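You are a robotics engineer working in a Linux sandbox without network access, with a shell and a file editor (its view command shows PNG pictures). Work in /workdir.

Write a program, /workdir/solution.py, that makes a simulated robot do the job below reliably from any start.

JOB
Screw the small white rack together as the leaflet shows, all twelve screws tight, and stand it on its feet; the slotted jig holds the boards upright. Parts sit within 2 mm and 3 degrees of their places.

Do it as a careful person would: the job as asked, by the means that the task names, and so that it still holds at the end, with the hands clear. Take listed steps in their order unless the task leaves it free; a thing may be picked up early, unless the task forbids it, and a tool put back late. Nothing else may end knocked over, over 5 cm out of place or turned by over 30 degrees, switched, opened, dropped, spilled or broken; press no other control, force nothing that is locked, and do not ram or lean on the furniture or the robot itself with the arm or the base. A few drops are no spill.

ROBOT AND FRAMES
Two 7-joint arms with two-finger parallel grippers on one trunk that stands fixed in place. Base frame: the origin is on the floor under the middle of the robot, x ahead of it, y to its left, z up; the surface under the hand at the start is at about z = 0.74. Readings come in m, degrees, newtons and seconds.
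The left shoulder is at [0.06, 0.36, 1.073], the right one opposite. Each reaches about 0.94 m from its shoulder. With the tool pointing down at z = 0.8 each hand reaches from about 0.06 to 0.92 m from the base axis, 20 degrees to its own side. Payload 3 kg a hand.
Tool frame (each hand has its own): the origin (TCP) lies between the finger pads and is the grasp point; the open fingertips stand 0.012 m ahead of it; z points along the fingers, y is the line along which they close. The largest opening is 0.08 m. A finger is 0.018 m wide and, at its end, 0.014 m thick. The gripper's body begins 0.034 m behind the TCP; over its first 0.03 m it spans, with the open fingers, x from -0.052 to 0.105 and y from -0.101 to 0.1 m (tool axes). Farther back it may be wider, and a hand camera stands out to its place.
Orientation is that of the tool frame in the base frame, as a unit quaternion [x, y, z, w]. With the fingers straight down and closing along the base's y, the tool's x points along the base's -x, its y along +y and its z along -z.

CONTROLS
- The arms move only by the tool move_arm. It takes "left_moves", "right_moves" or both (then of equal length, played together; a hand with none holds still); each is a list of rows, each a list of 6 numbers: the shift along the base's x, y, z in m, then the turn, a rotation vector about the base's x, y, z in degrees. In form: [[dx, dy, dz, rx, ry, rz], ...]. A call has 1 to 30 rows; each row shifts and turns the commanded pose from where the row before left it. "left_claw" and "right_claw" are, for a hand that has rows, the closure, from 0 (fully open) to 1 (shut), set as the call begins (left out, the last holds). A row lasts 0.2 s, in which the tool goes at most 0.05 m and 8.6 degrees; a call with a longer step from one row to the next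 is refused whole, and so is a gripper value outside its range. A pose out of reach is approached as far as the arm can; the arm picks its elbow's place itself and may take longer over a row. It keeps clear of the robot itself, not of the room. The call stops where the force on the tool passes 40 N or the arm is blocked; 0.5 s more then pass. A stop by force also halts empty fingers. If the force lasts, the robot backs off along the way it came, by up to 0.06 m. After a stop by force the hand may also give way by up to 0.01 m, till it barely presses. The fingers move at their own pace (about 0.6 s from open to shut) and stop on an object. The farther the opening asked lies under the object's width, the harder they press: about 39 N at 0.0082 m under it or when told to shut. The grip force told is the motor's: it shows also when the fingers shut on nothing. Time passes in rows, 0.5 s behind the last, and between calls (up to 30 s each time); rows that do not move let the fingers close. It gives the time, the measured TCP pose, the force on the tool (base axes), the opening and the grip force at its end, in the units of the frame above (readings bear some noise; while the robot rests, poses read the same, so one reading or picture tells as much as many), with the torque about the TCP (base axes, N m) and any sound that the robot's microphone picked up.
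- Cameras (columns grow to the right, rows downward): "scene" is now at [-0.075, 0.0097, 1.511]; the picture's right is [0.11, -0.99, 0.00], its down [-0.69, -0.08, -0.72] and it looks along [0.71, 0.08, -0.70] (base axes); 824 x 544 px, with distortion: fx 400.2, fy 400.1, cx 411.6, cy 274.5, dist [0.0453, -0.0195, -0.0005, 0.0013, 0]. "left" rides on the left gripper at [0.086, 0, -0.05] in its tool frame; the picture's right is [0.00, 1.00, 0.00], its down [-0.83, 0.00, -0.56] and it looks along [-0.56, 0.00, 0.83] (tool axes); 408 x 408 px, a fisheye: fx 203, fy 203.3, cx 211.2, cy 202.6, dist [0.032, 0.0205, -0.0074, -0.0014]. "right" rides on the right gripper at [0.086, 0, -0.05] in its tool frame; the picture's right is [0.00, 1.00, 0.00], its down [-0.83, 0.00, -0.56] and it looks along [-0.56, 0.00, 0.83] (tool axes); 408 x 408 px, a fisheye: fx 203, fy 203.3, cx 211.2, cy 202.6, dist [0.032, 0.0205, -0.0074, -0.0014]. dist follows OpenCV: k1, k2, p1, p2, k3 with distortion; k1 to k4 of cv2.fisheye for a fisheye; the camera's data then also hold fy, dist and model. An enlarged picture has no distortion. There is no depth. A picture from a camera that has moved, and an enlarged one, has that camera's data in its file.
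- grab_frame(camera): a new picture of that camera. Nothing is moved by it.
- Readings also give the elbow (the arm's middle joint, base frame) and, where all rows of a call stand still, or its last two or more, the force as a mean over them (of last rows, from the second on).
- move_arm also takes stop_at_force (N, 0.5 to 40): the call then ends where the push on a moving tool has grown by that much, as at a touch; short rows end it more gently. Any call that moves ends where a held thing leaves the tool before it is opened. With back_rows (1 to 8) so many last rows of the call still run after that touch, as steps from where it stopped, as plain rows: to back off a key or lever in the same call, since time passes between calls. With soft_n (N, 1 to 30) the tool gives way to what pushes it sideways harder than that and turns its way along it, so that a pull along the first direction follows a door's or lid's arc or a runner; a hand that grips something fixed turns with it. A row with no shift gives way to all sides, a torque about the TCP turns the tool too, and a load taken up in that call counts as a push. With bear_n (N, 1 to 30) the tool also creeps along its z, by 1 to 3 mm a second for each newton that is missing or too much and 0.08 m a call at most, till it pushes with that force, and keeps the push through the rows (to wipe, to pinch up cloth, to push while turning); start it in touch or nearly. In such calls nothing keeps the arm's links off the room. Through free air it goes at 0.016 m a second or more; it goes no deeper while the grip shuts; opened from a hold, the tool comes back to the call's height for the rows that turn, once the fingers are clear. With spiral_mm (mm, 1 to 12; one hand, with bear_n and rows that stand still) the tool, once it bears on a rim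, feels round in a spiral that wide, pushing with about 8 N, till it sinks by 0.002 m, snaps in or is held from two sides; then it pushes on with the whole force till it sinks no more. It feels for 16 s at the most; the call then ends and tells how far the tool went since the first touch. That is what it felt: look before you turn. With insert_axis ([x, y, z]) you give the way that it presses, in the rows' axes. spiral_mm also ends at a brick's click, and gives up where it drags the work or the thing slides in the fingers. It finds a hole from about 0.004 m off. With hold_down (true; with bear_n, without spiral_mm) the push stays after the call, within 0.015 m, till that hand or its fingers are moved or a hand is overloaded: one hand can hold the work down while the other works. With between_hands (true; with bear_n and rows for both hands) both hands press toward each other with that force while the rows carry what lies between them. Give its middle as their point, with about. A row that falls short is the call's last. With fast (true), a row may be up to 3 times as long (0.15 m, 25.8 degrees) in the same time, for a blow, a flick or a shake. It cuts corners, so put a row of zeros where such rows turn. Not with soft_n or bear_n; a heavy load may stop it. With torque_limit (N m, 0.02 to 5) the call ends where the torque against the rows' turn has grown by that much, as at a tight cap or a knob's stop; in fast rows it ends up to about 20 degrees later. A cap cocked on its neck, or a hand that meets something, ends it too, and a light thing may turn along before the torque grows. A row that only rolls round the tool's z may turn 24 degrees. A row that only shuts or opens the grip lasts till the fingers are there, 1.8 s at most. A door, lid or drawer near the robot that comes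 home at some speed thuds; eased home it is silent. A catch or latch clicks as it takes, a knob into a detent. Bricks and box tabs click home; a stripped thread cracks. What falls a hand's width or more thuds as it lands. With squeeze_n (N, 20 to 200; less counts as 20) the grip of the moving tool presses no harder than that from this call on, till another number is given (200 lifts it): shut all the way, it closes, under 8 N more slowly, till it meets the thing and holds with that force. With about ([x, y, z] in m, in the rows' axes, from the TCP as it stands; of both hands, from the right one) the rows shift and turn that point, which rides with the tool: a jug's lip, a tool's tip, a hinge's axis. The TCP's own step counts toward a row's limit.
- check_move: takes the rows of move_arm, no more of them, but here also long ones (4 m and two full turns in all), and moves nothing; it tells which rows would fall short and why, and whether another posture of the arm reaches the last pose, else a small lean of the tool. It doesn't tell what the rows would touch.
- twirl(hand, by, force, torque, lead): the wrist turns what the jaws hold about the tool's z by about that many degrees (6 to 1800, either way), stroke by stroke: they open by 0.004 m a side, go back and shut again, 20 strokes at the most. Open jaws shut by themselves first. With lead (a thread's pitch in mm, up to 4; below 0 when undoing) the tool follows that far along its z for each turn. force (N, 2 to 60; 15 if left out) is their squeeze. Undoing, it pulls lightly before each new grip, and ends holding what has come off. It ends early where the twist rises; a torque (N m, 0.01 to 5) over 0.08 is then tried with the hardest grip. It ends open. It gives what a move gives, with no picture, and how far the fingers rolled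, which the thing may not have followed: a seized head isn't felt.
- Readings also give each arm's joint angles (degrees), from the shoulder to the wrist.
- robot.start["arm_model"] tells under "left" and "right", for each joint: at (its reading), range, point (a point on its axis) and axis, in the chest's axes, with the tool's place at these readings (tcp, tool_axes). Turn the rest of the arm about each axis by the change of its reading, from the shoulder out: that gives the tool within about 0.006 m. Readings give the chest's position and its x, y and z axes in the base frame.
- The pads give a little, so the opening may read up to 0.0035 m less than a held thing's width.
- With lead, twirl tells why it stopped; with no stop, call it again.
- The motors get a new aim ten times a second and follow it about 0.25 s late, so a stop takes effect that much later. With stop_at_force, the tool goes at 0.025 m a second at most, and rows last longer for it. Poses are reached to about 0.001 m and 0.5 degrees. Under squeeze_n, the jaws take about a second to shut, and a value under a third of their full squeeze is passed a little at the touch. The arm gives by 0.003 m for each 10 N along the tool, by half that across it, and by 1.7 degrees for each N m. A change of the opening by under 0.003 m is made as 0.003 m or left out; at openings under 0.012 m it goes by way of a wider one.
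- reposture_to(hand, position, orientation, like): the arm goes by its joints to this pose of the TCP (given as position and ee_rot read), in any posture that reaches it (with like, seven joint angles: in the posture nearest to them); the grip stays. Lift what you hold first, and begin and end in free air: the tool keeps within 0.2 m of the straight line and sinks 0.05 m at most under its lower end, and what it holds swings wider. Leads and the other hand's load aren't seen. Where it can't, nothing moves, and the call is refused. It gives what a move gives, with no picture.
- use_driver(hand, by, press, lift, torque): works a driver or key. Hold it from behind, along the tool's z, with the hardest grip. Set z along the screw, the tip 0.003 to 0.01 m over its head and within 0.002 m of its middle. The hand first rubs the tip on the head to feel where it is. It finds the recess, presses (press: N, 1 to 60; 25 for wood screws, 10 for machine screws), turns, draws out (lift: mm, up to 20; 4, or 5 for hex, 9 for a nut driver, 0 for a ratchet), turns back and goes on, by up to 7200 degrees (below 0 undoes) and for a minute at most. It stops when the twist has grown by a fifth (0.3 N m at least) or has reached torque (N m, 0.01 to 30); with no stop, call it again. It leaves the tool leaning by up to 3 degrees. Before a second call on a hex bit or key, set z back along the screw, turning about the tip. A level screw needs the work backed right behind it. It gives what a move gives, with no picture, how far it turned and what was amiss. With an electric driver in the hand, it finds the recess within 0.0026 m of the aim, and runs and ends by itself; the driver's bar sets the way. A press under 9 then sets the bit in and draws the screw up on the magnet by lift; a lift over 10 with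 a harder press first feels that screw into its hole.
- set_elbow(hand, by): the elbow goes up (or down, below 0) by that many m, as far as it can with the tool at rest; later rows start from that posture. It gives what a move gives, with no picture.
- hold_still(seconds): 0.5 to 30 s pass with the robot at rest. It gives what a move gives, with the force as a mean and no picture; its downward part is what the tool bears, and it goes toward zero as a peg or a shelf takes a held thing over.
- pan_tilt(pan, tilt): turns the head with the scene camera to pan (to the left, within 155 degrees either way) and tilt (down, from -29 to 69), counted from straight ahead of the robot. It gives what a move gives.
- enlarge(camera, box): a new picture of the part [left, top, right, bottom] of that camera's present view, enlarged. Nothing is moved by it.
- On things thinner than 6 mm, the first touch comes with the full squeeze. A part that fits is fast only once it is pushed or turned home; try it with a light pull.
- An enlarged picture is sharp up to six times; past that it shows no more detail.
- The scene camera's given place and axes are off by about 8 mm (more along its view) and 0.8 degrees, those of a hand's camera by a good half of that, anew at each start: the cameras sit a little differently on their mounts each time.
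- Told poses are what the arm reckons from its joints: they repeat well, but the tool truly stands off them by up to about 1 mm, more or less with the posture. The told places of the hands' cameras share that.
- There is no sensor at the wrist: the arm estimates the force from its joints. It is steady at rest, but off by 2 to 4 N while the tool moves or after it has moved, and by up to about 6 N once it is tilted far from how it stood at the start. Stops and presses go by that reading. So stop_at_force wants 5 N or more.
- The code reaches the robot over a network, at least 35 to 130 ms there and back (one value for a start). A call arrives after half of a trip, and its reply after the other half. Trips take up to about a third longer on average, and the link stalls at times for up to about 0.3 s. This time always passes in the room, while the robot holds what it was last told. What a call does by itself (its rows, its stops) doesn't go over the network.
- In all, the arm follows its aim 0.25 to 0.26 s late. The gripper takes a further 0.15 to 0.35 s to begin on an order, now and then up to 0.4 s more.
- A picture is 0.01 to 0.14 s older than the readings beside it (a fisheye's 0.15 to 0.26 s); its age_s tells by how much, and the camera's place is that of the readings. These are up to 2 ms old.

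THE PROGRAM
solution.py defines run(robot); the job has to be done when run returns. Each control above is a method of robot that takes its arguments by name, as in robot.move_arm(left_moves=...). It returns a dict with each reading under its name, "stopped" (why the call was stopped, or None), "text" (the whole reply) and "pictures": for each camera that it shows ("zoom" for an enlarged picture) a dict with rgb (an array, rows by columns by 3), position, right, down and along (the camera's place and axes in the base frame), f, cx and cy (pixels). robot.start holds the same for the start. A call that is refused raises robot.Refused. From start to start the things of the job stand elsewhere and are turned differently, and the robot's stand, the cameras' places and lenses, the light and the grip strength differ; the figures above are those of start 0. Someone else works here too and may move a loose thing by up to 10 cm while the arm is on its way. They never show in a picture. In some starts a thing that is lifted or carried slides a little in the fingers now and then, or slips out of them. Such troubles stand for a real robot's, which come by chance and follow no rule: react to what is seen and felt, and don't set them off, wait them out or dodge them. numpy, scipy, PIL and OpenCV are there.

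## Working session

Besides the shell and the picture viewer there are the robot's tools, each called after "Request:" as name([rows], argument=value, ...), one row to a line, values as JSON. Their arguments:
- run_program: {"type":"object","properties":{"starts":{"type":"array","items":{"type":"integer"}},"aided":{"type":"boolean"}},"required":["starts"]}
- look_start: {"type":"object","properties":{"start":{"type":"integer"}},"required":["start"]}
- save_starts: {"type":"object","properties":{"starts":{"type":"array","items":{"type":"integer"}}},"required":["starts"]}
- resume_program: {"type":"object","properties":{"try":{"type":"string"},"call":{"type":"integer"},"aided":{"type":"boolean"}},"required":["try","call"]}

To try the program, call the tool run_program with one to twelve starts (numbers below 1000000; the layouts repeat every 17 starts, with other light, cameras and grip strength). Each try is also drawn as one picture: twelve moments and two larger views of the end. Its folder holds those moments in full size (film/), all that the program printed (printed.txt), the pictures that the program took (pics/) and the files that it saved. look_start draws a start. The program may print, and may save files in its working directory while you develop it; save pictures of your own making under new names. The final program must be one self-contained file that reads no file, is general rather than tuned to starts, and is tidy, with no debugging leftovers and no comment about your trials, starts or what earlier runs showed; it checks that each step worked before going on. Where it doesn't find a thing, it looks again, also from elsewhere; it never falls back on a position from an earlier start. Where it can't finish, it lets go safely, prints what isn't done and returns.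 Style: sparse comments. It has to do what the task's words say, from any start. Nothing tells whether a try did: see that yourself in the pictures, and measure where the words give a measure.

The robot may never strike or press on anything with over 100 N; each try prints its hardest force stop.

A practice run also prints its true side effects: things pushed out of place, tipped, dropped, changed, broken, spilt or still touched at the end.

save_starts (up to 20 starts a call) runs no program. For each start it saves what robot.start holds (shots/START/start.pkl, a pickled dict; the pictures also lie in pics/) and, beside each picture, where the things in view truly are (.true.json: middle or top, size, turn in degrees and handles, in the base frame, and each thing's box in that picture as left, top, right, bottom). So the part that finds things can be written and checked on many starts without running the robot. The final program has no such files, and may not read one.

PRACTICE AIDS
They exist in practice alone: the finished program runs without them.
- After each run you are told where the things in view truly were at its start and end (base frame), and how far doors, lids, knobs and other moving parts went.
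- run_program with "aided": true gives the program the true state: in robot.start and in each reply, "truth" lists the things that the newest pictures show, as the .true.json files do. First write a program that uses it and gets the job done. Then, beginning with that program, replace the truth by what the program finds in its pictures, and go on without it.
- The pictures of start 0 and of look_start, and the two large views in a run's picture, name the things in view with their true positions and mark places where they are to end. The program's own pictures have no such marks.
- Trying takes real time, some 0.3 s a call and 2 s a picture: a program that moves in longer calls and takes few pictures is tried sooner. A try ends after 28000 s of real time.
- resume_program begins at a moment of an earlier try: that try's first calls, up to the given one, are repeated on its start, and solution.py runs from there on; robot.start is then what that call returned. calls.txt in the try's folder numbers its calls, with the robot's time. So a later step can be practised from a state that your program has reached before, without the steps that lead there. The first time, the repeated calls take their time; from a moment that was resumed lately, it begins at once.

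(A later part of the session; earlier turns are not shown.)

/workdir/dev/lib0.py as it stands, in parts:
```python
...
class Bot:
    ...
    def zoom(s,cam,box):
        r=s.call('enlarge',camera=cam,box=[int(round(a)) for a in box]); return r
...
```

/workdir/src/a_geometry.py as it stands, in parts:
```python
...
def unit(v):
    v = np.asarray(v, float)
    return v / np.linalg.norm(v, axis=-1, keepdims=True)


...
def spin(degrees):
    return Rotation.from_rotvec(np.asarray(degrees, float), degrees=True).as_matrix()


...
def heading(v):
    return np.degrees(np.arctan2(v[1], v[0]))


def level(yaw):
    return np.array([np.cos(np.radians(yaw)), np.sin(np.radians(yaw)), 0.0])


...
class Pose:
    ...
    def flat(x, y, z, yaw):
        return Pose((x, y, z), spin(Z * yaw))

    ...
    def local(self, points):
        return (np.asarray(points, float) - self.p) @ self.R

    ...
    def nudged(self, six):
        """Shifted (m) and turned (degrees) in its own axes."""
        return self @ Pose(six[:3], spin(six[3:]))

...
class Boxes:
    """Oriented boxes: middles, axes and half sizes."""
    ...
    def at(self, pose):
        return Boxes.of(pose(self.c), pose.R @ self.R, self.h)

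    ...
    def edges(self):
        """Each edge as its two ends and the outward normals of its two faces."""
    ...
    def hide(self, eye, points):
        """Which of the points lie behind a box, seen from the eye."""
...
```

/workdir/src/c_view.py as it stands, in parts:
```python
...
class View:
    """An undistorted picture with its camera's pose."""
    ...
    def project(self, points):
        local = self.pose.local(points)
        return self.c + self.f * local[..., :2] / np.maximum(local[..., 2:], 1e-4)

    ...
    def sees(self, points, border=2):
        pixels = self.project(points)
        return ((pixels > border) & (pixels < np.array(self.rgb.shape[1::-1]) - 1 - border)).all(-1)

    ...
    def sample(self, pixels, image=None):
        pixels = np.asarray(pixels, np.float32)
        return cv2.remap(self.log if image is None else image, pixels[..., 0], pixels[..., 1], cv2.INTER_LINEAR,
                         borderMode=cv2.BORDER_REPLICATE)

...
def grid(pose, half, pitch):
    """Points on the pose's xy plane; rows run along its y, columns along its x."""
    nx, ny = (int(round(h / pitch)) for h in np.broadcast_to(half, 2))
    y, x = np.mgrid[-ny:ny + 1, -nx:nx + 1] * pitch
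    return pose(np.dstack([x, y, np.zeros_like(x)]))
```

Request:
run_program(starts=[17,18,19,20,21,22,23,24,25], aided=true)

```text
start 17: the program crashed; ended at 6 s after 6 calls; force stops 0; side effects: none; picture: runs/012_start17/film.png
truly, at the start (base frame, m): small ladder frame middle [0.645, 0.1, 0.747], turned -90.0 degrees; small shelf board middle [0.732, 0.559, 0.795], turned 3.0 degrees; small shelf board middle [0.735, 0.509, 0.795], turned 3.0 degrees; small shelf board middle [0.738, 0.459, 0.795], turned 3.0 degrees; small ladder frame middle [0.725, 0.346, 0.765], turned 174.0 degrees; black screw middle [0.774, -0.093, 0.743], turned -80.0 degrees; black screw middle [0.665, -0.085, 0.743], turned -32.0 degrees; black screw middle [0.772, -0.134, 0.751], turned 16.0 degrees; black screw middle [0.711, -0.084, 0.743], turned -89.0 degrees; black screw middle [0.659, -0.268, 0.763], turned -90.0 degrees; black screw middle [0.75, -0.104, 0.747], turned 134.0 degrees; black screw middle [0.743, -0.274, 0.751], turned 36.0 degrees; shelf board insert middle [0.74, 0.434, 0.755], turned -87.0 degrees; slotted jig middle [0.81, 0.103, 0.76], turned -85.0 degrees; screw holder middle [0.73, -0.2, 0.775], turned -90.0 degrees; cross screwdriver middle [0.824, -0.245, 0.843], turned -90.0 degrees
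truly, at the end (base frame, m): small ladder frame middle [0.645, 0.1, 0.747], turned -90.0 degrees; small shelf board middle [0.732, 0.559, 0.795], turned 3.0 degrees; small shelf board middle [0.735, 0.509, 0.795], turned 3.0 degrees; small shelf board middle [0.738, 0.459, 0.795], turned 3.0 degrees; small ladder frame middle [0.725, 0.346, 0.765], turned 174.0 degrees; black screw middle [0.666, -0.31, 0.743], turned -44.0 degrees; black screw middle [0.774, -0.24, 0.751], turned -126.0 degrees; black screw middle [0.774, -0.093, 0.743], turned -80.0 degrees; black screw middle [0.665, -0.085, 0.743], turned -32.0 degrees; black screw middle [0.772, -0.134, 0.751], turned 16.0 degrees; black screw middle [0.711, -0.084, 0.743], turned -89.0 degrees; black screw middle [0.659, -0.268, 0.763], turned -90.0 degrees; black screw middle [0.75, -0.104, 0.747], turned 134.0 degrees; black screw middle [0.743, -0.274, 0.751], turned 36.0 degrees; black screw middle [0.745, -0.19, 0.751], turned 116.0 degrees; black screw middle [0.704, -0.268, 0.763], turned -90.0 degrees
truly, parts that move: way bar (green end pushed in: it drives in; red: o slides from -5 (shut) to 5 (open) mm: 5 at the start, 5 to 5 on the way, 5 at the end; desk fan speed dial turns from 0 (shut) to 120 (open) degrees: 0 at the start, 0 to 0 on the way, 0 at the end
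Traceback (most recent call last):
  File "solution.py", line 443, in run
    H=np.array(get('screw holder')[0]['centre']); H[2]=.75; J=np.array(get('slotted jig')[0]['centre']); J[2]=.78
               ~~~~~~~~~~~~~~~~~~~^^^
IndexError: list index out of range

start 18: the program crashed; ended at 6 s after 6 calls; force stops 0; side effects: none; picture: runs/012_start18/film.png
truly, at the start (base frame, m): small ladder frame middle [0.645, 0.0, 0.747], turned -90.0 degrees; small shelf board middle [0.75, 0.464, 0.795], turned -4.0 degrees; small shelf board middle [0.746, 0.415, 0.795], turned -4.0 degrees; small shelf board middle [0.743, 0.365, 0.795], turned -4.0 degrees; small ladder frame middle [0.735, 0.258, 0.765], turned -4.0 degrees; black screw middle [0.646, -0.18, 0.743], turned 124.0 degrees; slotted jig middle [0.787, 0.015, 0.76], turned -91.0 degrees; shelf board insert middle [0.741, 0.34, 0.755], turned -94.0 degrees; screw holder middle [0.73, -0.3, 0.775], turned -90.0 degrees; cross screwdriver middle [0.824, -0.345, 0.843], turned -90.0 degrees; electric cross screwdriver middle [0.822, -0.256, 0.901], turned -90.0 degrees; way bar (green end pushed in: it drives in; red: o middle [0.817, -0.256, 0.85], slid to 0.005 (shut -0.005, open 0.005); electric cross screwdriver shaft middle [0.823, -0.255, 0.797], turned to -0.1 degrees (shut 0.0, open 360.0)
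truly, at the end (base frame, m): small ladder frame middle [0.645, 0.0, 0.747], turned -90.0 degrees; small shelf board middle [0.75, 0.464, 0.795], turned -4.0 degrees; small shelf board middle [0.746, 0.415, 0.795], turned -4.0 degrees; small shelf board middle [0.743, 0.365, 0.795], turned -4.0 degrees; small ladder frame middle [0.735, 0.258, 0.765], turned -4.0 degrees; black screw middle [0.646, -0.18, 0.743], turned 124.0 degrees; black screw middle [0.73, -0.198, 0.746], turned 111.0 degrees; black screw middle [0.757, -0.199, 0.743], turned 30.0 degrees; black screw middle [0.773, -0.368, 0.751], turned 7.0 degrees; black screw middle [0.786, -0.195, 0.743], turned -68.0 degrees; black screw middle [0.697, -0.19, 0.743], turned -104.0 degrees; black screw middle [0.766, -0.416, 0.743], turned 179.0 degrees; black screw middle [0.633, -0.413, 0.743], turned 119.0 degrees; black screw middle [0.747, -0.278, 0.751], turned -20.0 degrees; black screw middle [0.73, -0.414, 0.743], turned 14.0 degrees; black screw middle [0.764, -0.339, 0.751], turned 34.0 degrees
truly, parts that move: way bar (green end pushed in: it drives in; red: o slides from -5 (shut) to 5 (open) mm: 5 at the start, 5 to 5 on the way, 5 at the end; electric cross screwdriver shaft turns from 0 (shut) to 360 (open) degrees: -0.1 at the start, -0.1 to -0.1 on the way, -0.1 at the end; desk fan speed dial turns from 0 (shut) to 120 (open) degrees: 0 at the start, 0 to 0 on the way, 0 at the end
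Traceback (most recent call last):
  File "solution.py", line 443, in run
    H=np.array(get('screw holder')[0]['centre']); H[2]=.75; J=np.array(get('slotted jig')[0]['centre']); J[2]=.78
               ~~~~~~~~~~~~~~~~~~~^^^
IndexError: list index out of range

start 19: the program crashed; ended at 6 s after 6 calls; force stops 0; side effects: none; picture: runs/012_start19/film.png
truly, at the start (base frame, m): small ladder frame middle [0.695, 0.1, 0.747], turned -90.0 degrees; small shelf board middle [0.804, 0.564, 0.795], turned -6.0 degrees; small shelf board middle [0.799, 0.514, 0.795], turned -6.0 degrees; small shelf board middle [0.793, 0.464, 0.795], turned -6.0 degrees; small ladder frame middle [0.782, 0.358, 0.765], turned -6.0 degrees; black screw middle [0.706, -0.081, 0.743], turned 112.0 degrees; black screw middle [0.66, -0.084, 0.743], turned -107.0 degrees; shelf board insert middle [0.79, 0.44, 0.755], turned -96.0 degrees; screw holder middle [0.78, -0.2, 0.775], turned -90.0 degrees; electric cross screwdriver middle [0.872, -0.156, 0.901], turned -90.0 degrees; cross screwdriver middle [0.874, -0.245, 0.843], turned -90.0 degrees; way bar (green end pushed in: it drives in; red: o middle [0.867, -0.156, 0.85], slid to 0.005 (shut -0.005, open 0.005); slotted jig middle [0.851, 0.105, 0.76], turned -87.0 degrees; electric cross screwdriver shaft middle [0.873, -0.155, 0.797], turned to -0.1 degrees (shut 0.0, open 360.0)
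truly, at the end (base frame, m): small ladder frame middle [0.695, 0.1, 0.747], turned -90.0 degrees; small shelf board middle [0.804, 0.564, 0.795], turned -6.0 degrees; small shelf board middle [0.799, 0.514, 0.795], turned -6.0 degrees; small shelf board middle [0.793, 0.464, 0.795], turned -6.0 degrees; small ladder frame middle [0.782, 0.358, 0.765], turned -6.0 degrees; black screw middle [0.75, -0.081, 0.743], turned -129.0 degrees; black screw middle [0.803, -0.101, 0.746], turned 118.0 degrees; black screw middle [0.666, -0.223, 0.763], turned -90.0 degrees; black screw middle [0.796, -0.185, 0.751], turned -124.0 degrees; black screw middle [0.855, -0.084, 0.743], turned -140.0 degrees; black screw middle [0.708, -0.308, 0.743], turned -88.0 degrees; black screw middle [0.706, -0.081, 0.743], turned 112.0 degrees; black screw middle [0.805, -0.156, 0.751], turned 33.0 degrees; black screw middle [0.66, -0.084, 0.743], turned -107.0 degrees; black screw middle [0.805, -0.24, 0.751], turned 28.0 degrees; black screw middle [0.879, -0.088, 0.743], turned 28.0 degrees
truly, parts that move: way bar (green end pushed in: it drives in; red: o slides from -5 (shut) to 5 (open) mm: 5 at the start, 5 to 5 on the way, 5 at the end; electric cross screwdriver shaft turns from 0 (shut) to 360 (open) degrees: -0.1 at the start, -0.1 to -0.1 on the way, -0.1 at the end; desk fan speed dial turns from 0 (shut) to 120 (open) degrees: 0 at the start, 0 to 0 on the way, 0 at the end; top white chest drawer slides from 0 (shut) to 343 (open) mm: 0 at the start, 0 to 0 on the way, 0 at the end; desk fan vanes turns from 0 (shut) to 180 (open) degrees: 0 at the start, 0 to 0 on the way, 0 at the end
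Traceback (most recent call last):
  File "solution.py", line 443, in run
    H=np.array(get('screw holder')[0]['centre']); H[2]=.75; J=np.array(get('slotted jig')[0]['centre']); J[2]=.78
               ~~~~~~~~~~~~~~~~~~~^^^
IndexError: list index out of range

start 20: the program crashed; ended at 7 s after 6 calls; force stops 0; side effects: none; picture: runs/012_start20/film.png
truly, at the start (base frame, m): small ladder frame middle [0.645, -0.05, 0.747], turned -90.0 degrees; small shelf board middle [0.717, 0.403, 0.795], turned 0.0 degrees; small shelf board middle [0.717, 0.353, 0.795], turned 0.0 degrees; small shelf board middle [0.717, 0.303, 0.795], turned 0.0 degrees; small ladder frame middle [0.716, 0.196, 0.765], turned 0.0 degrees; electric cross screwdriver middle [0.822, -0.306, 0.901], turned -90.0 degrees; cross screwdriver middle [0.824, -0.395, 0.843], turned -90.0 degrees; way bar (green end pushed in: it drives in; red: o middle [0.817, -0.306, 0.85], slid to 0.005 (shut -0.005, open 0.005); screw holder middle [0.73, -0.35, 0.775], turned -90.0 degrees; electric cross screwdriver shaft middle [0.823, -0.305, 0.797], turned to -0.1 degrees (shut 0.0, open 360.0); shelf board insert middle [0.717, 0.278, 0.755], turned -90.0 degrees; slotted jig middle [0.797, -0.038, 0.76], turned -90.0 degrees
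truly, at the end (base frame, m): small ladder frame middle [0.645, -0.05, 0.747], turned -90.0 degrees; small shelf board middle [0.717, 0.403, 0.795], turned 0.0 degrees; small shelf board middle [0.717, 0.353, 0.795], turned 0.0 degrees; small shelf board middle [0.717, 0.303, 0.795], turned 0.0 degrees; small ladder frame middle [0.716, 0.196, 0.765], turned 0.0 degrees; black screw middle [0.61, -0.232, 0.743], turned -180.0 degrees; black screw middle [0.743, -0.395, 0.751], turned -28.0 degrees; black screw middle [0.75, -0.271, 0.75], turned 155.0 degrees; black screw middle [0.605, -0.467, 0.743], turned -171.0 degrees; black screw middle [0.826, -0.242, 0.743], turned -140.0 degrees; black screw middle [0.713, -0.234, 0.743], turned 173.0 degrees; black screw middle [0.655, -0.466, 0.743], turned -137.0 degrees; black screw middle [0.772, -0.446, 0.748], turned -91.0 degrees; black screw middle [0.728, -0.468, 0.743], turned 7.0 degrees; black screw middle [0.77, -0.349, 0.751], turned -167.0 degrees; black screw middle [0.764, -0.321, 0.751], turned 106.0 degrees
truly, parts that move: way bar (green end pushed in: it drives in; red: o slides from -5 (shut) to 5 (open) mm: 5 at the start, 5 to 5 on the way, 5 at the end; electric cross screwdriver shaft turns from 0 (shut) to 360 (open) degrees: -0.1 at the start, -0.1 to -0.1 on the way, -0.1 at the end
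Traceback (most recent call last):
  File "solution.py", line 443, in run
    H=np.array(get('screw holder')[0]['centre']); H[2]=.75; J=np.array(get('slotted jig')[0]['centre']); J[2]=.78
               ~~~~~~~~~~~~~~~~~~~^^^
IndexError: list index out of range

start 21: the program crashed; ended at 6 s after 6 calls; force stops 0; side effects: none; picture: runs/012_start21/film.png
truly, at the start (base frame, m): small ladder frame middle [0.695, 0.0, 0.747], turned -90.0 degrees; small shelf board middle [0.802, 0.468, 0.795], turned -3.0 degrees; small shelf board middle [0.799, 0.418, 0.795], turned -3.0 degrees; small shelf board middle [0.796, 0.368, 0.795], turned -3.0 degrees; small ladder frame middle [0.79, 0.261, 0.765], turned -3.0 degrees; black screw middle [0.635, -0.403, 0.743], turned 162.0 degrees; screw holder middle [0.78, -0.3, 0.775], turned -90.0 degrees; electric cross screwdriver middle [0.872, -0.256, 0.901], turned -90.0 degrees; cross screwdriver middle [0.874, -0.345, 0.843], turned -90.0 degrees; way bar (green end pushed in: it drives in; red: o middle [0.867, -0.256, 0.85], slid to 0.005 (shut -0.005, open 0.005); slotted jig middle [0.843, 0.027, 0.76], turned -89.0 degrees; shelf board insert middle [0.795, 0.343, 0.755], turned -93.0 degrees; electric cross screwdriver shaft middle [0.873, -0.255, 0.797], turned to -0.1 degrees (shut 0.0, open 360.0)
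truly, at the end (base frame, m): small ladder frame middle [0.695, 0.0, 0.747], turned -90.0 degrees; small shelf board middle [0.802, 0.468, 0.795], turned -3.0 degrees; small shelf board middle [0.799, 0.418, 0.795], turned -3.0 degrees; small shelf board middle [0.796, 0.368, 0.795], turned -3.0 degrees; small ladder frame middle [0.79, 0.261, 0.765], turned -3.0 degrees; black screw middle [0.783, -0.41, 0.743], turned -76.0 degrees; black screw middle [0.817, -0.374, 0.751], turned 47.0 degrees; black screw middle [0.821, -0.315, 0.751], turned -53.0 degrees; black screw middle [0.635, -0.403, 0.743], turned 162.0 degrees; black screw middle [0.742, -0.418, 0.743], turned -144.0 degrees; black screw middle [0.829, -0.404, 0.743], turned -112.0 degrees; black screw middle [0.674, -0.187, 0.743], turned 173.0 degrees; black screw middle [0.797, -0.243, 0.751], turned -8.0 degrees; black screw middle [0.806, -0.343, 0.751], turned -16.0 degrees; black screw middle [0.73, -0.188, 0.743], turned -42.0 degrees; black screw middle [0.828, -0.184, 0.743], turned -75.0 degrees
truly, parts that move: way bar (green end pushed in: it drives in; red: o slides from -5 (shut) to 5 (open) mm: 5 at the start, 5 to 5 on the way, 5 at the end; electric cross screwdriver shaft turns from 0 (shut) to 360 (open) degrees: -0.1 at the start, -0.1 to -0.1 on the way, -0.1 at the end
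Traceback (most recent call last):
  File "solution.py", line 443, in run
    H=np.array(get('screw holder')[0]['centre']); H[2]=.75; J=np.array(get('slotted jig')[0]['centre']); J[2]=.78
               ~~~~~~~~~~~~~~~~~~~^^^
IndexError: list index out of range

start 22: the program crashed; ended at 6 s after 6 calls; force stops 0; side effects: none; picture: runs/012_start22/film.png
truly, at the start (base frame, m): small ladder frame middle [0.695, 0.05, 0.747], turned -90.0 degrees; small shelf board middle [0.782, 0.514, 0.795], turned -2.0 degrees; small shelf board middle [0.78, 0.464, 0.795], turned -2.0 degrees; small shelf board middle [0.778, 0.414, 0.795], turned -2.0 degrees; small ladder frame middle [0.774, 0.307, 0.765], turned -2.0 degrees; electric cross screwdriver middle [0.872, -0.206, 0.901], turned -90.0 degrees; cross screwdriver middle [0.874, -0.295, 0.843], turned -90.0 degrees; screw holder middle [0.78, -0.25, 0.775], turned -90.0 degrees; way bar (green end pushed in: it drives in; red: o middle [0.867, -0.206, 0.85], slid to 0.005 (shut -0.005, open 0.005); shelf board insert middle [0.777, 0.389, 0.755], turned -92.0 degrees
truly, at the end (base frame, m): small ladder frame middle [0.695, 0.05, 0.747], turned -90.0 degrees; small shelf board middle [0.782, 0.514, 0.795], turned -2.0 degrees; small shelf board middle [0.78, 0.464, 0.795], turned -2.0 degrees; small shelf board middle [0.778, 0.414, 0.795], turned -2.0 degrees; small ladder frame middle [0.774, 0.307, 0.765], turned -2.0 degrees; black screw middle [0.789, -0.175, 0.751], turned 165.0 degrees; black screw middle [0.759, -0.146, 0.743], turned -41.0 degrees; black screw middle [0.782, -0.366, 0.743], turned -18.0 degrees; black screw middle [0.665, -0.132, 0.743],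 turned -178.0 degrees; black screw middle [0.823, -0.205, 0.751], turned 144.0 degrees; black screw middle [0.685, -0.359, 0.743], turned -149.0 degrees; black screw middle [0.747, -0.37, 0.743], turned -28.0 degrees; black screw middle [0.799, -0.242, 0.751], turned 15.0 degrees; black screw middle [0.787, -0.13, 0.743], turned -171.0 degrees; black screw middle [0.692, -0.134, 0.743], turned -97.0 degrees; black screw middle [0.835, -0.15, 0.743], turned 112.0 degrees
truly, parts that move: way bar (green end pushed in: it drives in; red: o slides from -5 (shut) to 5 (open) mm: 5 at the start, 5 to 5 on the way, 5 at the end; desk fan speed dial turns from 0 (shut) to 120 (open) degrees: 0 at the start, 0 to 0 on the way, 0 at the end
Traceback (most recent call last):
  File "solution.py", line 443, in run
    H=np.array(get('screw holder')[0]['centre']); H[2]=.75; J=np.array(get('slotted jig')[0]['centre']); J[2]=.78
               ~~~~~~~~~~~~~~~~~~~^^^
IndexError: list index out of range

start 23: the program crashed; ended at 6 s after 6 calls; force stops 0; side effects: none; picture: runs/012_start23/film.png
truly, at the start (base frame, m): small ladder frame middle [0.672, 0.048, 0.747], turned -90.0 degrees; small shelf board middle [0.767, 0.519, 0.795], turned 4.0 degrees; small shelf board middle [0.771, 0.47, 0.795], turned 4.0 degrees; small shelf board middle [0.774, 0.42, 0.795], turned 4.0 degrees; small ladder frame middle [0.781, 0.313, 0.765], turned 4.0 degrees; black screw middle [0.627, -0.35, 0.743], turned 177.0 degrees; electric cross screwdriver middle [0.872, -0.206, 0.901], turned -90.0 degrees; cross screwdriver middle [0.874, -0.295, 0.843], turned -90.0 degrees; way bar (green end pushed in: it drives in; red: o middle [0.867,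 -0.206, 0.85], slid to 0.005 (shut -0.005, open 0.005); slotted jig middle [0.851, 0.052, 0.76], turned -86.0 degrees; screw holder middle [0.78, -0.25, 0.775], turned -90.0 degrees; shelf board insert middle [0.775, 0.395, 0.755], turned -86.0 degrees
truly, at the end (base frame, m): small ladder frame middle [0.672, 0.048, 0.747], turned -90.0 degrees; small shelf board middle [0.767, 0.519, 0.795], turned 4.0 degrees; small shelf board middle [0.771, 0.47, 0.795], turned 4.0 degrees; small shelf board middle [0.774, 0.42, 0.795], turned 4.0 degrees; small ladder frame middle [0.781, 0.313, 0.765], turned 4.0 degrees; black screw middle [0.807, -0.178, 0.751], turned 28.0 degrees; black screw middle [0.627, -0.35, 0.743], turned 177.0 degrees; black screw middle [0.704, -0.143, 0.743], turned -97.0 degrees; black screw middle [0.738, -0.146, 0.743], turned -163.0 degrees; black screw middle [0.806, -0.311, 0.751], turned -161.0 degrees; black screw middle [0.811, -0.214, 0.751], turned -123.0 degrees; black screw middle [0.811, -0.258, 0.751], turned -98.0 degrees; black screw middle [0.709, -0.317, 0.763], turned -90.0 degrees; black screw middle [0.755, -0.182, 0.763], turned -90.0 degrees; black screw middle [0.67, -0.146, 0.743], turned -65.0 degrees; black screw middle [0.779, -0.364, 0.743], turned -119.0 degrees
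truly, parts that move: way bar (green end pushed in: it drives in; red: o slides from -5 (shut) to 5 (open) mm: 5 at the start, 5 to 5 on the way, 5 at the end; desk fan speed dial turns from 0 (shut) to 120 (open) degrees: 0 at the start, 0 to 0 on the way, 0 at the end; desk fan vanes turns from 0 (shut) to 180 (open) degrees: 0 at the start, 0 to 0 on the way, 0 at the end
Traceback (most recent call last):
  File "solution.py", line 443, in run
    H=np.array(get('screw holder')[0]['centre']); H[2]=.75; J=np.array(get('slotted jig')[0]['centre']); J[2]=.78
               ~~~~~~~~~~~~~~~~~~~^^^
IndexError: list index out of range

start 24: the program crashed; ended at 6 s after 6 calls; force stops 0; side effects: none; picture: runs/012_start24/film.png
truly, at the start (base frame, m): small ladder frame middle [0.722, 0.014, 0.747], turned 79.0 degrees; small shelf board middle [0.842, 0.465, 0.795], turned -2.0 degrees; small shelf board middle [0.84, 0.415, 0.795], turned -2.0 degrees; small shelf board middle [0.838, 0.365, 0.795], turned -2.0 degrees; small ladder frame middle [0.876, 0.261, 0.765], turned -177.0 degrees; slotted jig middle [0.89, 0.005, 0.76], turned -89.0 degrees; electric cross screwdriver middle [0.922, -0.256, 0.901], turned -90.0 degrees; screw holder middle [0.83, -0.3, 0.775], turned -90.0 degrees; shelf board insert middle [0.838, 0.34, 0.755], turned -92.0 degrees; way bar (green end pushed in: it drives in; red: o middle [0.917, -0.256, 0.85], slid to 0.005 (shut -0.005, open 0.005); cross screwdriver middle [0.924, -0.345, 0.843], turned -90.0 degrees
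truly, at the end (base frame, m): small ladder frame middle [0.722, 0.014, 0.747], turned 79.0 degrees; small shelf board middle [0.842, 0.465, 0.795], turned -2.0 degrees; small shelf board middle [0.84, 0.415, 0.795], turned -2.0 degrees; small shelf board middle [0.838, 0.365, 0.795], turned -2.0 degrees; small ladder frame middle [0.876, 0.261, 0.765], turned -177.0 degrees; black screw middle [0.87, -0.181, 0.743], turned -123.0 degrees; black screw middle [0.792, -0.189, 0.743], turned 115.0 degrees; black screw middle [0.857, -0.309, 0.751], turned 114.0 degrees; black screw middle [0.866, -0.236, 0.751], turned 138.0 degrees; black screw middle [0.694, -0.417, 0.743], turned -141.0 degrees; black screw middle [0.75, -0.415, 0.743], turned -117.0 degrees; black screw middle [0.81, -0.422, 0.743], turned -121.0 degrees; black screw middle [0.734, -0.407, 0.743], turned 71.0 degrees; black screw middle [0.737, -0.183, 0.743], turned -94.0 degrees; black screw middle [0.681, -0.185, 0.743], turned -136.0 degrees; black screw middle [0.852, -0.41, 0.743], turned -169.0 degrees
truly, parts that move: way bar (green end pushed in: it drives in; red: o slides from -5 (shut) to 5 (open) mm: 5 at the start, 5 to 5 on the way, 5 at the end; desk fan speed dial turns from 0 (shut) to 120 (open) degrees: 0 at the start, 0 to 0 on the way, 0 at the end
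Traceback (most recent call last):
  File "solution.py", line 443, in run
    H=np.array(get('screw holder')[0]['centre']); H[2]=.75; J=np.array(get('slotted jig')[0]['centre']); J[2]=.78
               ~~~~~~~~~~~~~~~~~~~^^^
IndexError: list index out of range

start 25: the program crashed; ended at 6 s after 6 calls; force stops 0; side effects: none; picture: runs/012_start25/film.png
truly, at the start (base frame, m): small ladder frame middle [0.637, -0.01, 0.747], turned 86.0 degrees; small shelf board middle [0.735, 0.438, 0.795], turned -1.0 degrees; small shelf board middle [0.734, 0.388, 0.795], turned -1.0 degrees; small shelf board middle [0.733, 0.338, 0.795], turned -1.0 degrees; small ladder frame middle [0.731, 0.231, 0.765], turned -1.0 degrees; black screw middle [0.557, -0.261, 0.743], turned 163.0 degrees; black screw middle [0.61, -0.189, 0.743], turned 159.0 degrees; black screw middle [0.586, -0.408, 0.743], turned 67.0 degrees; slotted jig middle [0.804, 0.009, 0.76], turned -86.0 degrees; shelf board insert middle [0.732, 0.313, 0.755], turned -91.0 degrees; electric cross screwdriver middle [0.822, -0.256, 0.901], turned -90.0 degrees; screw holder middle [0.73, -0.3, 0.775], turned -90.0 degrees; cross screwdriver middle [0.824, -0.345, 0.843], turned -90.0 degrees
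truly, at the end (base frame, m): small ladder frame middle [0.637, -0.01, 0.747], turned 86.0 degrees; small shelf board middle [0.735, 0.438, 0.795], turned -1.0 degrees; small shelf board middle [0.734, 0.388, 0.795], turned -1.0 degrees; small shelf board middle [0.733, 0.338, 0.795], turned -1.0 degrees; small ladder frame middle [0.731, 0.231, 0.765], turned -1.0 degrees; black screw middle [0.852, -0.186, 0.743], turned -76.0 degrees; black screw middle [0.753, -0.359, 0.751], turned -15.0 degrees; black screw middle [0.759, -0.212, 0.75], turned 12.0 degrees; black screw middle [0.744, -0.331, 0.751], turned -4.0 degrees; black screw middle [0.72, -0.418, 0.743], turned -45.0 degrees; black screw middle [0.557, -0.261, 0.743], turned 163.0 degrees; black screw middle [0.714, -0.188, 0.743], turned -120.0 degrees; black screw middle [0.634, -0.405, 0.743], turned 176.0 degrees; black screw middle [0.61, -0.189, 0.743], turned 159.0 degrees; black screw middle [0.765, -0.286, 0.751], turned 31.0 degrees; black screw middle [0.668, -0.414, 0.743], turned -26.0 degrees
Traceback (most recent call last):
  File "solution.py", line 443, in run
    H=np.array(get('screw holder')[0]['centre']); H[2]=.75; J=np.array(get('slotted jig')[0]['centre']); J[2]=.78
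               ~~~~~~~~~~~~~~~~~~~^^^
IndexError: list index out of range
```

```bash
cd /workdir; ls runs/012_start17/pics; cat > dev/off.py <<'E'
import sys,glob,json,pickle,time,os
src=''.join(open(f).read() for f in sorted(glob.glob('/workdir/src/[a-y]_*.py')))
open('/tmp/built.py','w').write(src); exec(compile(src,'/tmp/built.py','exec'))
np.set_printoptions(precision=4,suppress=True,linewidth=170)
def pic(f):
    z=json.load(open(f[:-4]+'.json')); z['rgb']=cv2.imread(f)[:,:,::-1].copy(); return z
def load(f,mount=None): return View(pic(f),mount)
def bgr(log,gain=1): return np.clip((np.exp(log)-12)*gain,0,255).astype(np.uint8)[:,:,::-1].copy()
def tile(ims,cols,out='/tmp/a.png',sc=1):
    ims=[cv2.cvtColor(i,cv2.COLOR_GRAY2BGR) if i.ndim==2 else i for i in ims]
    if sc!=1: ims=[cv2.resize(i,None,fx=sc,fy=sc,interpolation=cv2.INTER_AREA if sc<1 else cv2.INTER_CUBIC) for i in ims]
    H=max(i.shape[0] for i in ims); W=max(i.shape[1] for i in ims); M=np.zeros((-(-len(ims)//cols)*H,cols*W,3),np.uint8)
    for k,i in enumerate(ims): M[k//cols*H:k//cols*H+i.shape[0],k%cols*W:k%cols*W+i.shape[1]]=i
    cv2.imwrite(out,M)
def truth(layout):
    T={}
    for c in('scene','left','right'):
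        for t in json.load(open(f'/workdir/shots/{layout}/pics/000_{c}.true.json'))['things']: T[(t['name'],tuple(t['centre']))]=t
    return list(T.values())
def draw(im,v,segs,col=(0,255,0)):
    for s in segs:
        a,b=v.project(np.array(s[:2]))*8
        if max(abs(a).max(),abs(b).max())<1e6: cv2.line(im,tuple(int(x) for x in a),tuple(int(x) for x in b),col,1,cv2.LINE_AA,3)
    return im
E
python - <<'E'
exec(open('/workdir/dev/off.py').read())
ims=[]
for s in(17,19,24):
    for f in sorted(glob.glob(f'runs/012_start{s}/pics/*zoom.png')): ims.append(cv2.imread(f))
tile(ims,2,sc=.9)
E
```

```text
000_left.json
000_left.png
000_right.json
000_right.png
000_scene.json
000_scene.png
005_scene.json
005_scene.png
006_zoom.json
006_zoom.png
007_zoom.json
007_zoom.png
```

View /tmp/a.png

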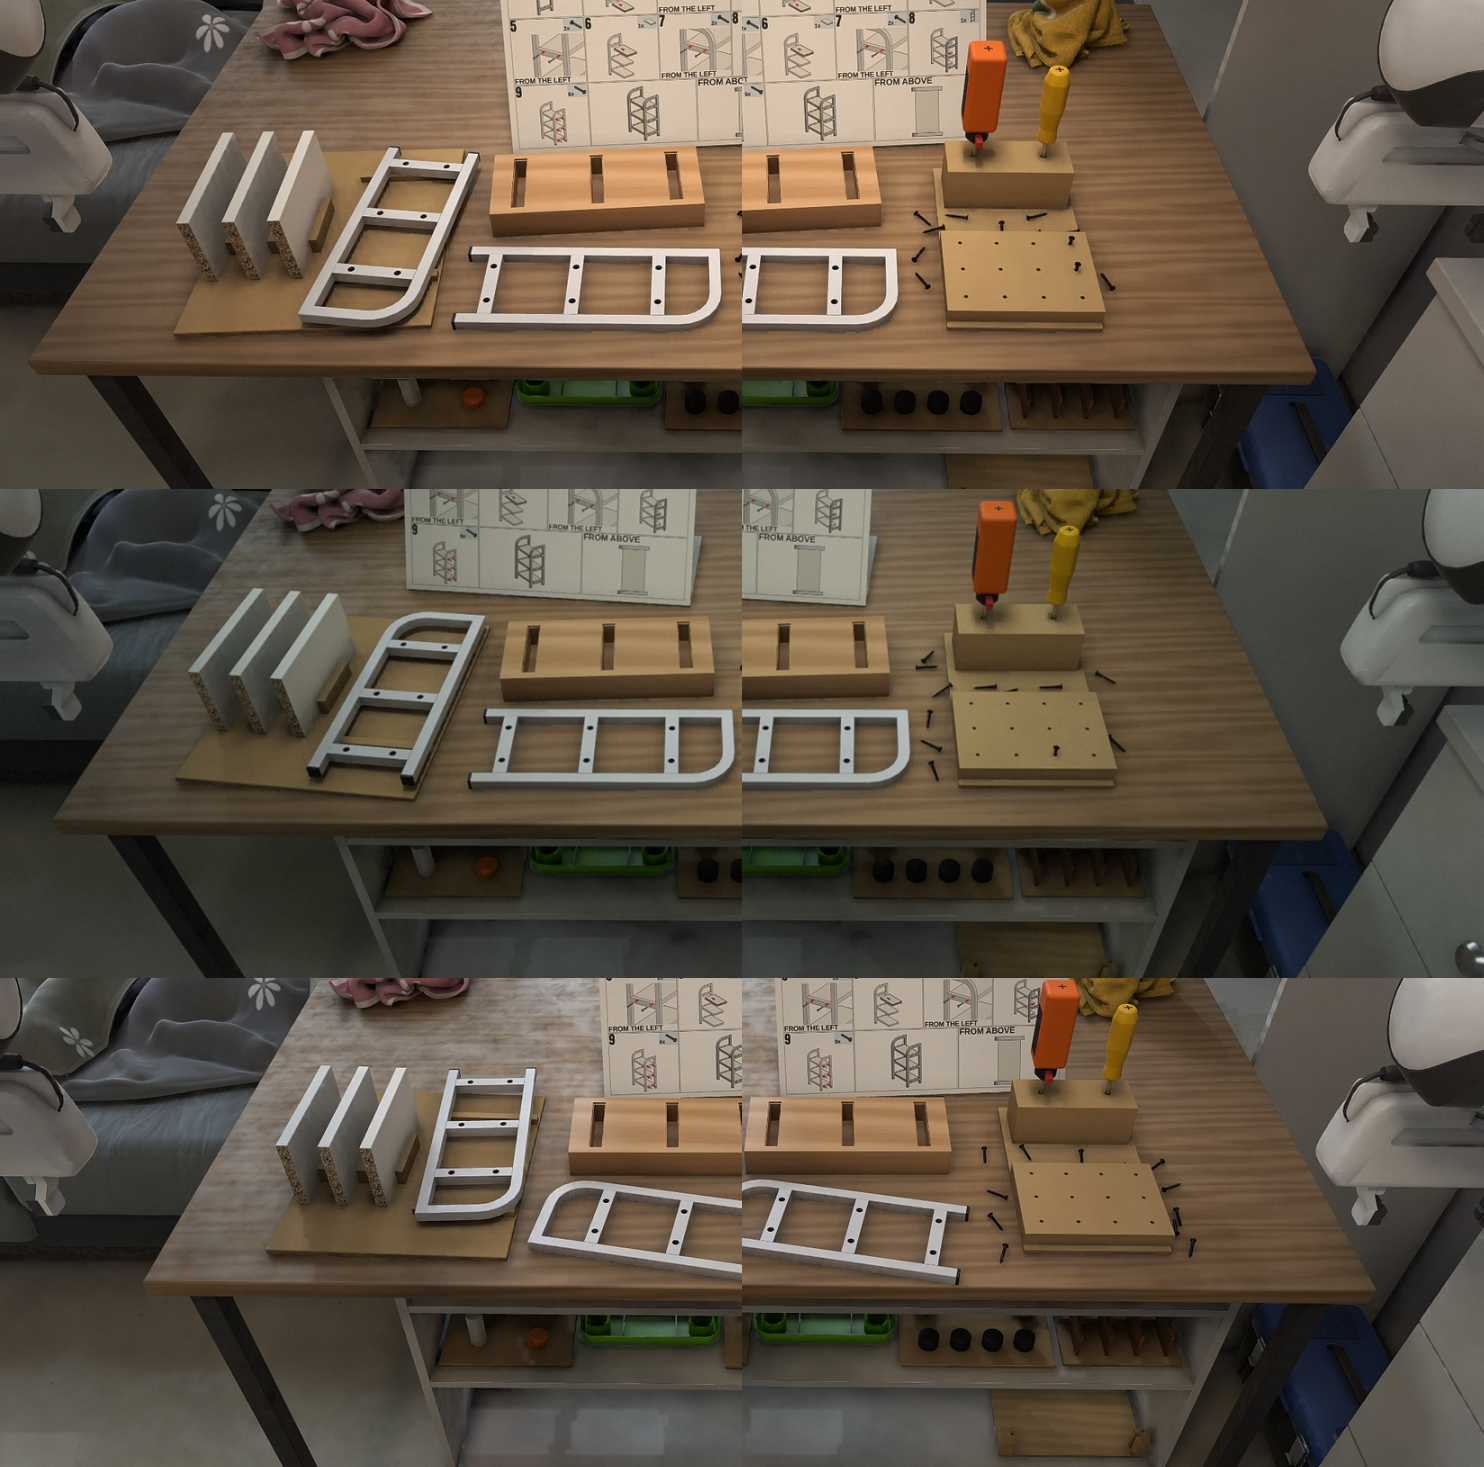

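```bash
cd /workdir/src && cat > d_shapes.py <<'EOF'


# ---------------------------------------------------------------- the things

THICK = 0.014
BOARD_LENGTH, BOARD_WIDTH = 0.17, 0.095
PITCH = 0.1
JIG_HEIGHT = 0.04
PLATE, BLOCK, STAND = 0.008, 0.028, 0.07
SCREW_LENGTH, HEAD_RADIUS, SHANK_RADIUS = 0.03, 0.00385, 0.00175


def loop(corners, z=0.0, closed=True):
    """Edges on an upward face, in the form of Boxes.edges."""
    corners = [np.array([*c, z]) for c in corners]
    return np.array([[a, b, Z, Z] for a, b in zip(corners, corners[1:] + corners[:closed])])


def rectangle(x, y, z=0.0):
    return loop([(x[0], y[0]), (x[1], y[0]), (x[1], y[1]), (x[0], y[1])], z)


class Shape:
    """solid: for clearance; outline: level edges to search by; edges and holes: to measure by."""

    def __init__(self, name, solid, outline, edges, holes=(), radius=0.0, symmetry=360):
        self.name, self.solid, self.outline, self.edges = name, solid, outline, edges
        self.holes, self.radius, self.symmetry = np.reshape(holes, (-1, 3)), radius, symmetry


def frame_shape(name, hand):
    """Origin on the outer face over the middle rung, x toward the top; the round corner is at y of sign `hand`."""
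    def rail(inset):
        side, top, radius = 0.0625 - inset, 0.175 - inset, 0.05 - inset
        arc = [(0.125 + radius * np.sin(a), hand * (0.0125 + radius * np.cos(a))) for a in np.linspace(0, np.pi / 2, 7)]
        return loop([(-0.132, hand * side), *arc, (top, -hand * side), (-0.132, -hand * side)], closed=False)

    rungs = [loop([(u + side, -0.0485), (u + side, 0.0485)], closed=False)
             for u in (-PITCH, 0, PITCH) for side in (-0.008, 0.008)]
    outline = np.vstack([rail(0), rail(THICK), *rungs])
    holes = [(u, v, 0) for u in (-PITCH, 0, PITCH) for v in (-0.028, 0.028)]
    depth = (-THICK, 0)
    solid = Boxes([(-0.135, 0.175), (0.0485, 0.0625), depth], [(-0.135, 0.175), (-0.0625, -0.0485), depth],
                  [(0.135, 0.175), (-0.0625, 0.0625), depth],
                  *([(u - 0.008, u + 0.008), (-0.0485, 0.0485), depth] for u in (-PITCH, 0, PITCH)))
    return Shape(name, solid, outline, outline, holes, 0.0042)


def board_shape(name, places):
    """Boards on their long edge, origin in the middle of the upper edge."""
    length = (-BOARD_LENGTH / 2, BOARD_LENGTH / 2)
    across = [(y - THICK / 2, y + THICK / 2) for y in places]
    solid = Boxes(*([length, y, (-BOARD_WIDTH, 0)] for y in across))
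    return Shape(name, solid, np.vstack([rectangle(length, y) for y in across]), solid.edges(), symmetry=180)


def jig_shape():
    """Origin in the middle of the top, slots along x."""
    solid = Boxes([(-0.06, 0.06), (-0.135, 0.135), (-JIG_HEIGHT, 0)])
    slots = np.vstack([rectangle((-0.049, 0.049), (y - 0.0085, y + 0.0085)) for y in (-PITCH, 0, PITCH)])
    return Shape('jig', solid, np.vstack([rectangle((-0.06, 0.06), (-0.135, 0.135)), slots]),
                 np.vstack([solid.edges(), slots]), symmetry=180)


def holder_shape():
    """Origin on the table under the middle, x toward the drivers."""
    block, stand = [(-0.1375, -0.0025), (-0.09, 0.09)], [(0.068, 0.118), (-0.08, 0.08)]
    solid = Boxes([(-0.145, 0.145), (-0.09, 0.09), (0, PLATE)], [*block, (PLATE, BLOCK)], [*stand, (PLATE, STAND)])
    holes = [(-0.07 + 0.045 * i, 0.045 * j, BLOCK) for i in (-1, 0, 1) for j in (-1.5, -0.5, 0.5, 1.5)]
    return Shape('holder', solid, np.vstack([rectangle(*block, BLOCK), rectangle(*stand, STAND)]), solid.edges(),
                 holes, 0.00225)


FRAMES = frame_shape('first frame', -1), frame_shape('second frame', 1)
BOARD, BOARDS = board_shape('board', [0]), board_shape('boards', [-0.05, 0, 0.05])
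JIG, HOLDER = jig_shape(), holder_shape()
EOF
cat > e_find.py <<'EOF'


# ---------------------------------------------------------------- finding and measuring

def edge_field(views, points):
    """Direction (as a doubled angle) and clearness of edges on a plane, over all views that see it."""
    total, count = np.zeros(points.shape[:2] + (2,), np.float32), np.zeros(points.shape[:2], np.float32)
    for view in views:
        plan = cv2.GaussianBlur(view.plan(points), (0, 0), 0.7)
        gx, gy = (cv2.Sobel(plan, cv2.CV_32F, *order, scale=1 / 8) for order in ((1, 0), (0, 1)))
        xx, yy, xy = (gx * gx).sum(2), (gy * gy).sum(2), (gx * gy).sum(2)
        seen = view.sees(points, 6)
        total += np.dstack([xx - yy, 2 * xy]) * (seen / (xx + yy + 0.07 ** 2))[..., None]
        count += seen
    return total / np.maximum(count, 1)[..., None]


def search(shape, views, centre, half, yaws=None, pitch=0.002, count=1):
    """The best flat poses, with their scores, of a shape whose origin is near `centre`, at that height."""
    reach = np.linalg.norm(shape.outline[:, :2, :2], axis=2).max() + 8 * pitch
    side = int(reach / pitch)
    heights = np.unique(shape.outline[:, 0, 2])
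    fields = [edge_field(views, grid(Pose(centre + Z * z), np.add(half, side * pitch), pitch)) for z in heights]
    length = np.linalg.norm(shape.outline[:, 1] - shape.outline[:, 0], axis=1).sum() / pitch
    best = turns = None
    for yaw in np.arange(0, shape.symmetry, 2.5) if yaws is None else yaws:
        score = 0
        for z, field in zip(heights, fields):
            stencil = np.zeros((2 * side + 1, 2 * side + 1, 2), np.float32)
            for a, b in shape.outline[shape.outline[:, 0, 2] == z, :2] @ spin(Z * yaw).T / pitch:
                steps = max(2, int(2 * np.linalg.norm(b - a)))
                x, y = np.round(np.linspace(a, b, steps)[:, :2] + side).astype(int).T
                np.add.at(stencil, (y, x), -level(2 * heading(b - a))[:2] * np.linalg.norm(b - a) / steps)
            stencil = cv2.GaussianBlur(stencil, (0, 0), 0.8) - 0.7 * cv2.GaussianBlur(stencil, (0, 0), 3.5)
            score = score + cv2.matchTemplate(field, stencil, cv2.TM_CCORR) / length
        if best is None:
            best, turns = score, np.full(score.shape, float(yaw))
        turns[score > best] = yaw
        best = np.maximum(best, score)
    found = []
    for _ in range(count):
        row, column = np.unravel_index(best.argmax(), best.shape)
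        x, y = centre[:2] + (np.array([column, row]) - (np.array(best.shape[::-1]) - 1) / 2) * pitch
        found.append((Pose.flat(x, y, centre[2], turns[row, column]), float(best[row, column])))
        cv2.circle(best, (int(column), int(row)), int(0.03 / pitch), -1, -1)
    return found


def edge_marks(view, shape, pose, reach, cover=Boxes(), spacing=0.004):
    """Points of the shape's visible edges, with the edge found beside each in the picture."""
    eye = pose.local(view.pose.p)
    points, ways = [], []
    for a, b, *normals in shape.edges:
        if max(unit(eye - (a + b) / 2) @ normal for normal in normals) > 0.03:
            count = max(1, int(np.linalg.norm(b - a) / spacing))
            points.append(a + (b - a) * (np.arange(count)[:, None] + 0.5) / count)
            ways.append(np.tile(unit(b - a), (count, 1)))
    points, ways = np.vstack(points), np.vstack(ways)
    keep = view.sees(pose(points), 5) & ~(shape.solid.at(pose) + cover).hide(view.pose.p, pose(points))
    if not keep.any():
        return None
    points, ways = points[keep], ways[keep]
    pixels, scale = view.project(pose(points)), view.scale(pose(points))
    along = unit(view.project(pose(points + ways * 1e-3)) - pixels)
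    across = along[:, ::-1] * [-1, 1]
    span = np.maximum(reach * scale, 2.5)
    offsets = np.linspace(-1.25, 1.25, 41) * span[:, None]
    line = pixels[:, None] + offsets[..., None] * across[:, None]
    half = np.maximum(span / 16, 0.8)[:, None, None] * across[:, None]
    slope = np.linalg.norm(sum(view.sample(line + side + half) - view.sample(line + side - half)
                               for side in (along[:, None] * k for k in (-2, -1, 0, 1, 2))) / 5, axis=2)
    peak = 1 + (slope * np.exp(-0.7 * (offsets / span[:, None]) ** 2))[:, 1:-1].argmax(1)
    rows = np.arange(len(peak))
    left, top, right = (slope[rows, peak + k] for k in (-1, 0, 1))
    shift = offsets[rows, peak] + span / 16 * np.clip((right - left) / (4 * top - 2 * left - 2 * right + 1e-9), -1, 1)
    weight = np.clip(top / 0.2, 0, 1) * (top > 0.05)
    return points, pixels + shift[:, None] * across, across / scale[:, None], weight


def find_hole(view, pose, radius, reach):
    """The pixel of the middle of a dark disc near the origin of a pose, on its xy plane, or None."""
    pitch = radius / 8
    points = grid(pose, reach + 2 * radius, pitch)
    if not view.sees(pose(np.array([[1, 0, 0], [-1, 0, 0], [0, 1, 0], [0, -1, 0]]) * radius * 1.3)).all():
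        return None
    plan = view.plan(points).mean(2)
    y, x = np.mgrid[-14:15, -14:15]
    distance = np.hypot(x, y)
    inner, outer = distance < 7.5, (distance > 9) & (distance < 13)
    match = cv2.matchTemplate(plan, np.float32(outer / outer.sum() - inner / inner.sum()), cv2.TM_CCORR)
    _, contrast, _, place = cv2.minMaxLoc(match)
    if contrast < 0.3:
        return None
    middle = np.array(place) + 14.0
    light = np.exp(plan)
    angles = np.linspace(0, 2 * np.pi, 40, endpoint=False)
    spokes, radii = np.c_[np.cos(angles), np.sin(angles)], np.linspace(4, 12, 33)
    for _ in range(2):
        profile = view.sample(middle + spokes[:, None] * radii[:, None], light)
        slope = np.maximum(np.diff(profile, axis=1), 0) ** 2 + 1e-9
        rim = slope @ (radii[1:] + radii[:-1]) / 2 / slope.sum(1)
        circle = least_squares(lambda v: spokes @ v[:2] + v[2] - rim, [0, 0, 8], loss='cauchy', f_scale=0.3)
        middle = middle + circle.x[:2]
    if abs(circle.x[2] - 8) > 2 or np.median(abs(circle.fun)) > 0.6:
        return None
    return view.project(pose([*((middle - (np.array(plan.shape) - 1) / 2) * pitch), 0]))


def hole_marks(view, shape, pose, reach, cover=Boxes()):
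    """Like edge_marks, two marks for each hole that shows."""
    marks = []
    for hole in shape.holes[~cover.hide(view.pose.p, pose(shape.holes))]:
        pixel = find_hole(view, pose @ Pose(hole), shape.radius, reach)
        if pixel is not None:
            marks += [(hole, pixel, axis / view.scale(pose(hole)), 1.0) for axis in np.eye(2)]
    return tuple(map(np.array, zip(*marks))) if marks else None


def misfit(view, marks, pose):
    points, pixels, across, _ = marks
    return ((view.project(pose(points)) - pixels) * across).sum(1)


FLAT, LEVEL, FREE = (0, 1, 5), (0, 1, 2, 5), range(6)


def refine(shape, views, pose, free=FLAT, reaches=(0.006, 0.003, 0.0015, 0.001), marker=edge_marks, cover=Boxes()):
    """Fit the pose to the pictures; gives it with the share of marks that agree, and their number."""
    share, agreed = 0.0, 0
    for reach in reaches:
        seen = [(view, marks) for view in views if (marks := marker(view, shape, pose, reach, cover))]
        if not seen:
            return pose, 0.0, 0
        weight = np.concatenate([marks[3] for _, marks in seen])
        units = np.diag([1e-3] * 3 + [0.5] * 3)[list(free)]

        def errors(change):
            moved = pose.nudged(change @ units)
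            return np.r_[np.concatenate([misfit(view, marks, moved) for view, marks in seen]) * weight / reach,
                         change * 2e-5 / reach]

        fit = least_squares(errors, np.zeros(len(units)), loss='cauchy', f_scale=0.25, max_nfev=12)
        pose = pose.nudged(fit.x @ units)
        good = (weight > 0) & (abs(fit.fun[:len(weight)]) < 0.5 * weight)
        share, agreed = good.mean(), int(good.sum())
    return pose, share, agreed
EOF
cd /workdir; cat > /tmp/t.py <<'E'
exec(open('/workdir/dev/off.py').read())
ims=[]
for s in range(17,26):
    V=[load(f) for f in sorted(glob.glob(f'runs/012_start{s}/pics/*zoom.png'))]
    im=[v.rgb[:,:,::-1].copy() for v in V]; o=[]; t=time.time()
    for sh,z in((FRAMES[0],.76),(FRAMES[1],.766),(BOARDS,.843),(JIG,.78),(HOLDER,.74)):
        F=search(sh,V,np.array([.75,.05,z]),(.25,.6),pitch=.0025,count=2)
        p,sc=F[0]; p,share,n=refine(sh,V,p,reaches=(.006,.004,.003))
        o.append('%.3f %.3f %4.0f %.2f/%.2f %.2f'%(*p.p[:2],p.yaw,sc,F[1][1],share))
        for i,v in zip(im,V): draw(i,v,p(sh.outline[:,:2]))
    print(s,' | '.join(o),'%.1fs'%(time.time()-t)); ims+=im
tile(ims[:2]+ims[14:16],2)
E
python /tmp/t.py
```

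```text
17 0.764 0.344  174 0.39/0.37 0.91 | 0.759 0.341  174 0.42/0.31 0.92 | 0.743 0.500    3 0.47/0.37 0.75 | 0.813 0.104    4 0.42/0.30 0.54 | 0.595 -0.195  179 0.30/0.29 0.47 8.3s
18 0.698 0.271  177 0.39/0.32 0.69 | 0.692 0.269   -3 0.37/0.29 0.52 | 0.717 0.416  175 0.42/0.35 0.64 | 0.755 0.029    0 0.33/0.29 0.55 | 0.754 0.325   86 0.30/0.30 0.38 8.3s
19 0.691 0.108  -90 0.47/0.40 0.93 | 0.771 0.349   -7 0.44/0.40 0.99 | 0.802 0.498  173 0.50/0.37 0.91 | 0.852 0.092    2 0.50/0.33 0.93 | 0.640 -0.213  179 0.40/0.30 0.57 8.2s
20 0.644 -0.024  -91 0.47/0.33 1.00 | 0.638 -0.024  -90 0.43/0.41 0.95 | 0.727 0.364   -1 0.51/0.39 0.89 | 0.804 -0.032   -1 0.49/0.35 0.84 | 0.592 -0.347  180 0.40/0.36 0.58 8.1s
21 0.701 0.031  -89 0.45/0.37 1.00 | 0.789 0.280   -3 0.43/0.41 0.75 | 0.808 0.436  177 0.49/0.37 0.94 | 0.858 0.040    2 0.54/0.37 0.86 | 0.656 -0.294  180 0.36/0.35 0.55 8.3s
22 0.752 0.316   -3 0.42/0.42 0.91 | 0.745 0.313   -3 0.46/0.35 0.92 | 0.767 0.465  177 0.51/0.37 0.79 | 0.833 0.049    4 0.46/0.31 0.64 | 0.621 -0.240  179 0.33/0.30 0.58 8.1s
23 0.688 0.065  -91 0.48/0.35 0.99 | 0.682 0.065  -91 0.44/0.40 0.92 | 0.798 0.470    3 0.50/0.38 0.95 | 0.876 0.049    4 0.49/0.38 0.84 | 0.799 -0.255   -1 0.37/0.36 0.70 8.3s
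24 0.902 0.267 -178 0.43/0.38 0.90 | 0.895 0.264 -178 0.45/0.33 0.92 | 0.832 0.413  178 0.48/0.37 0.78 | 0.878 0.009    0 0.45/0.32 0.70 | 0.677 -0.289  179 0.32/0.31 0.55 8.2s
25 0.719 0.228  179 0.42/0.41 0.87 | 0.712 0.226   -1 0.46/0.33 0.96 | 0.726 0.378   -0 0.49/0.35 0.77 | 0.802 0.006    5 0.48/0.32 0.81 | 0.597 -0.300 -180 0.32/0.31 0.55 7.9s
```

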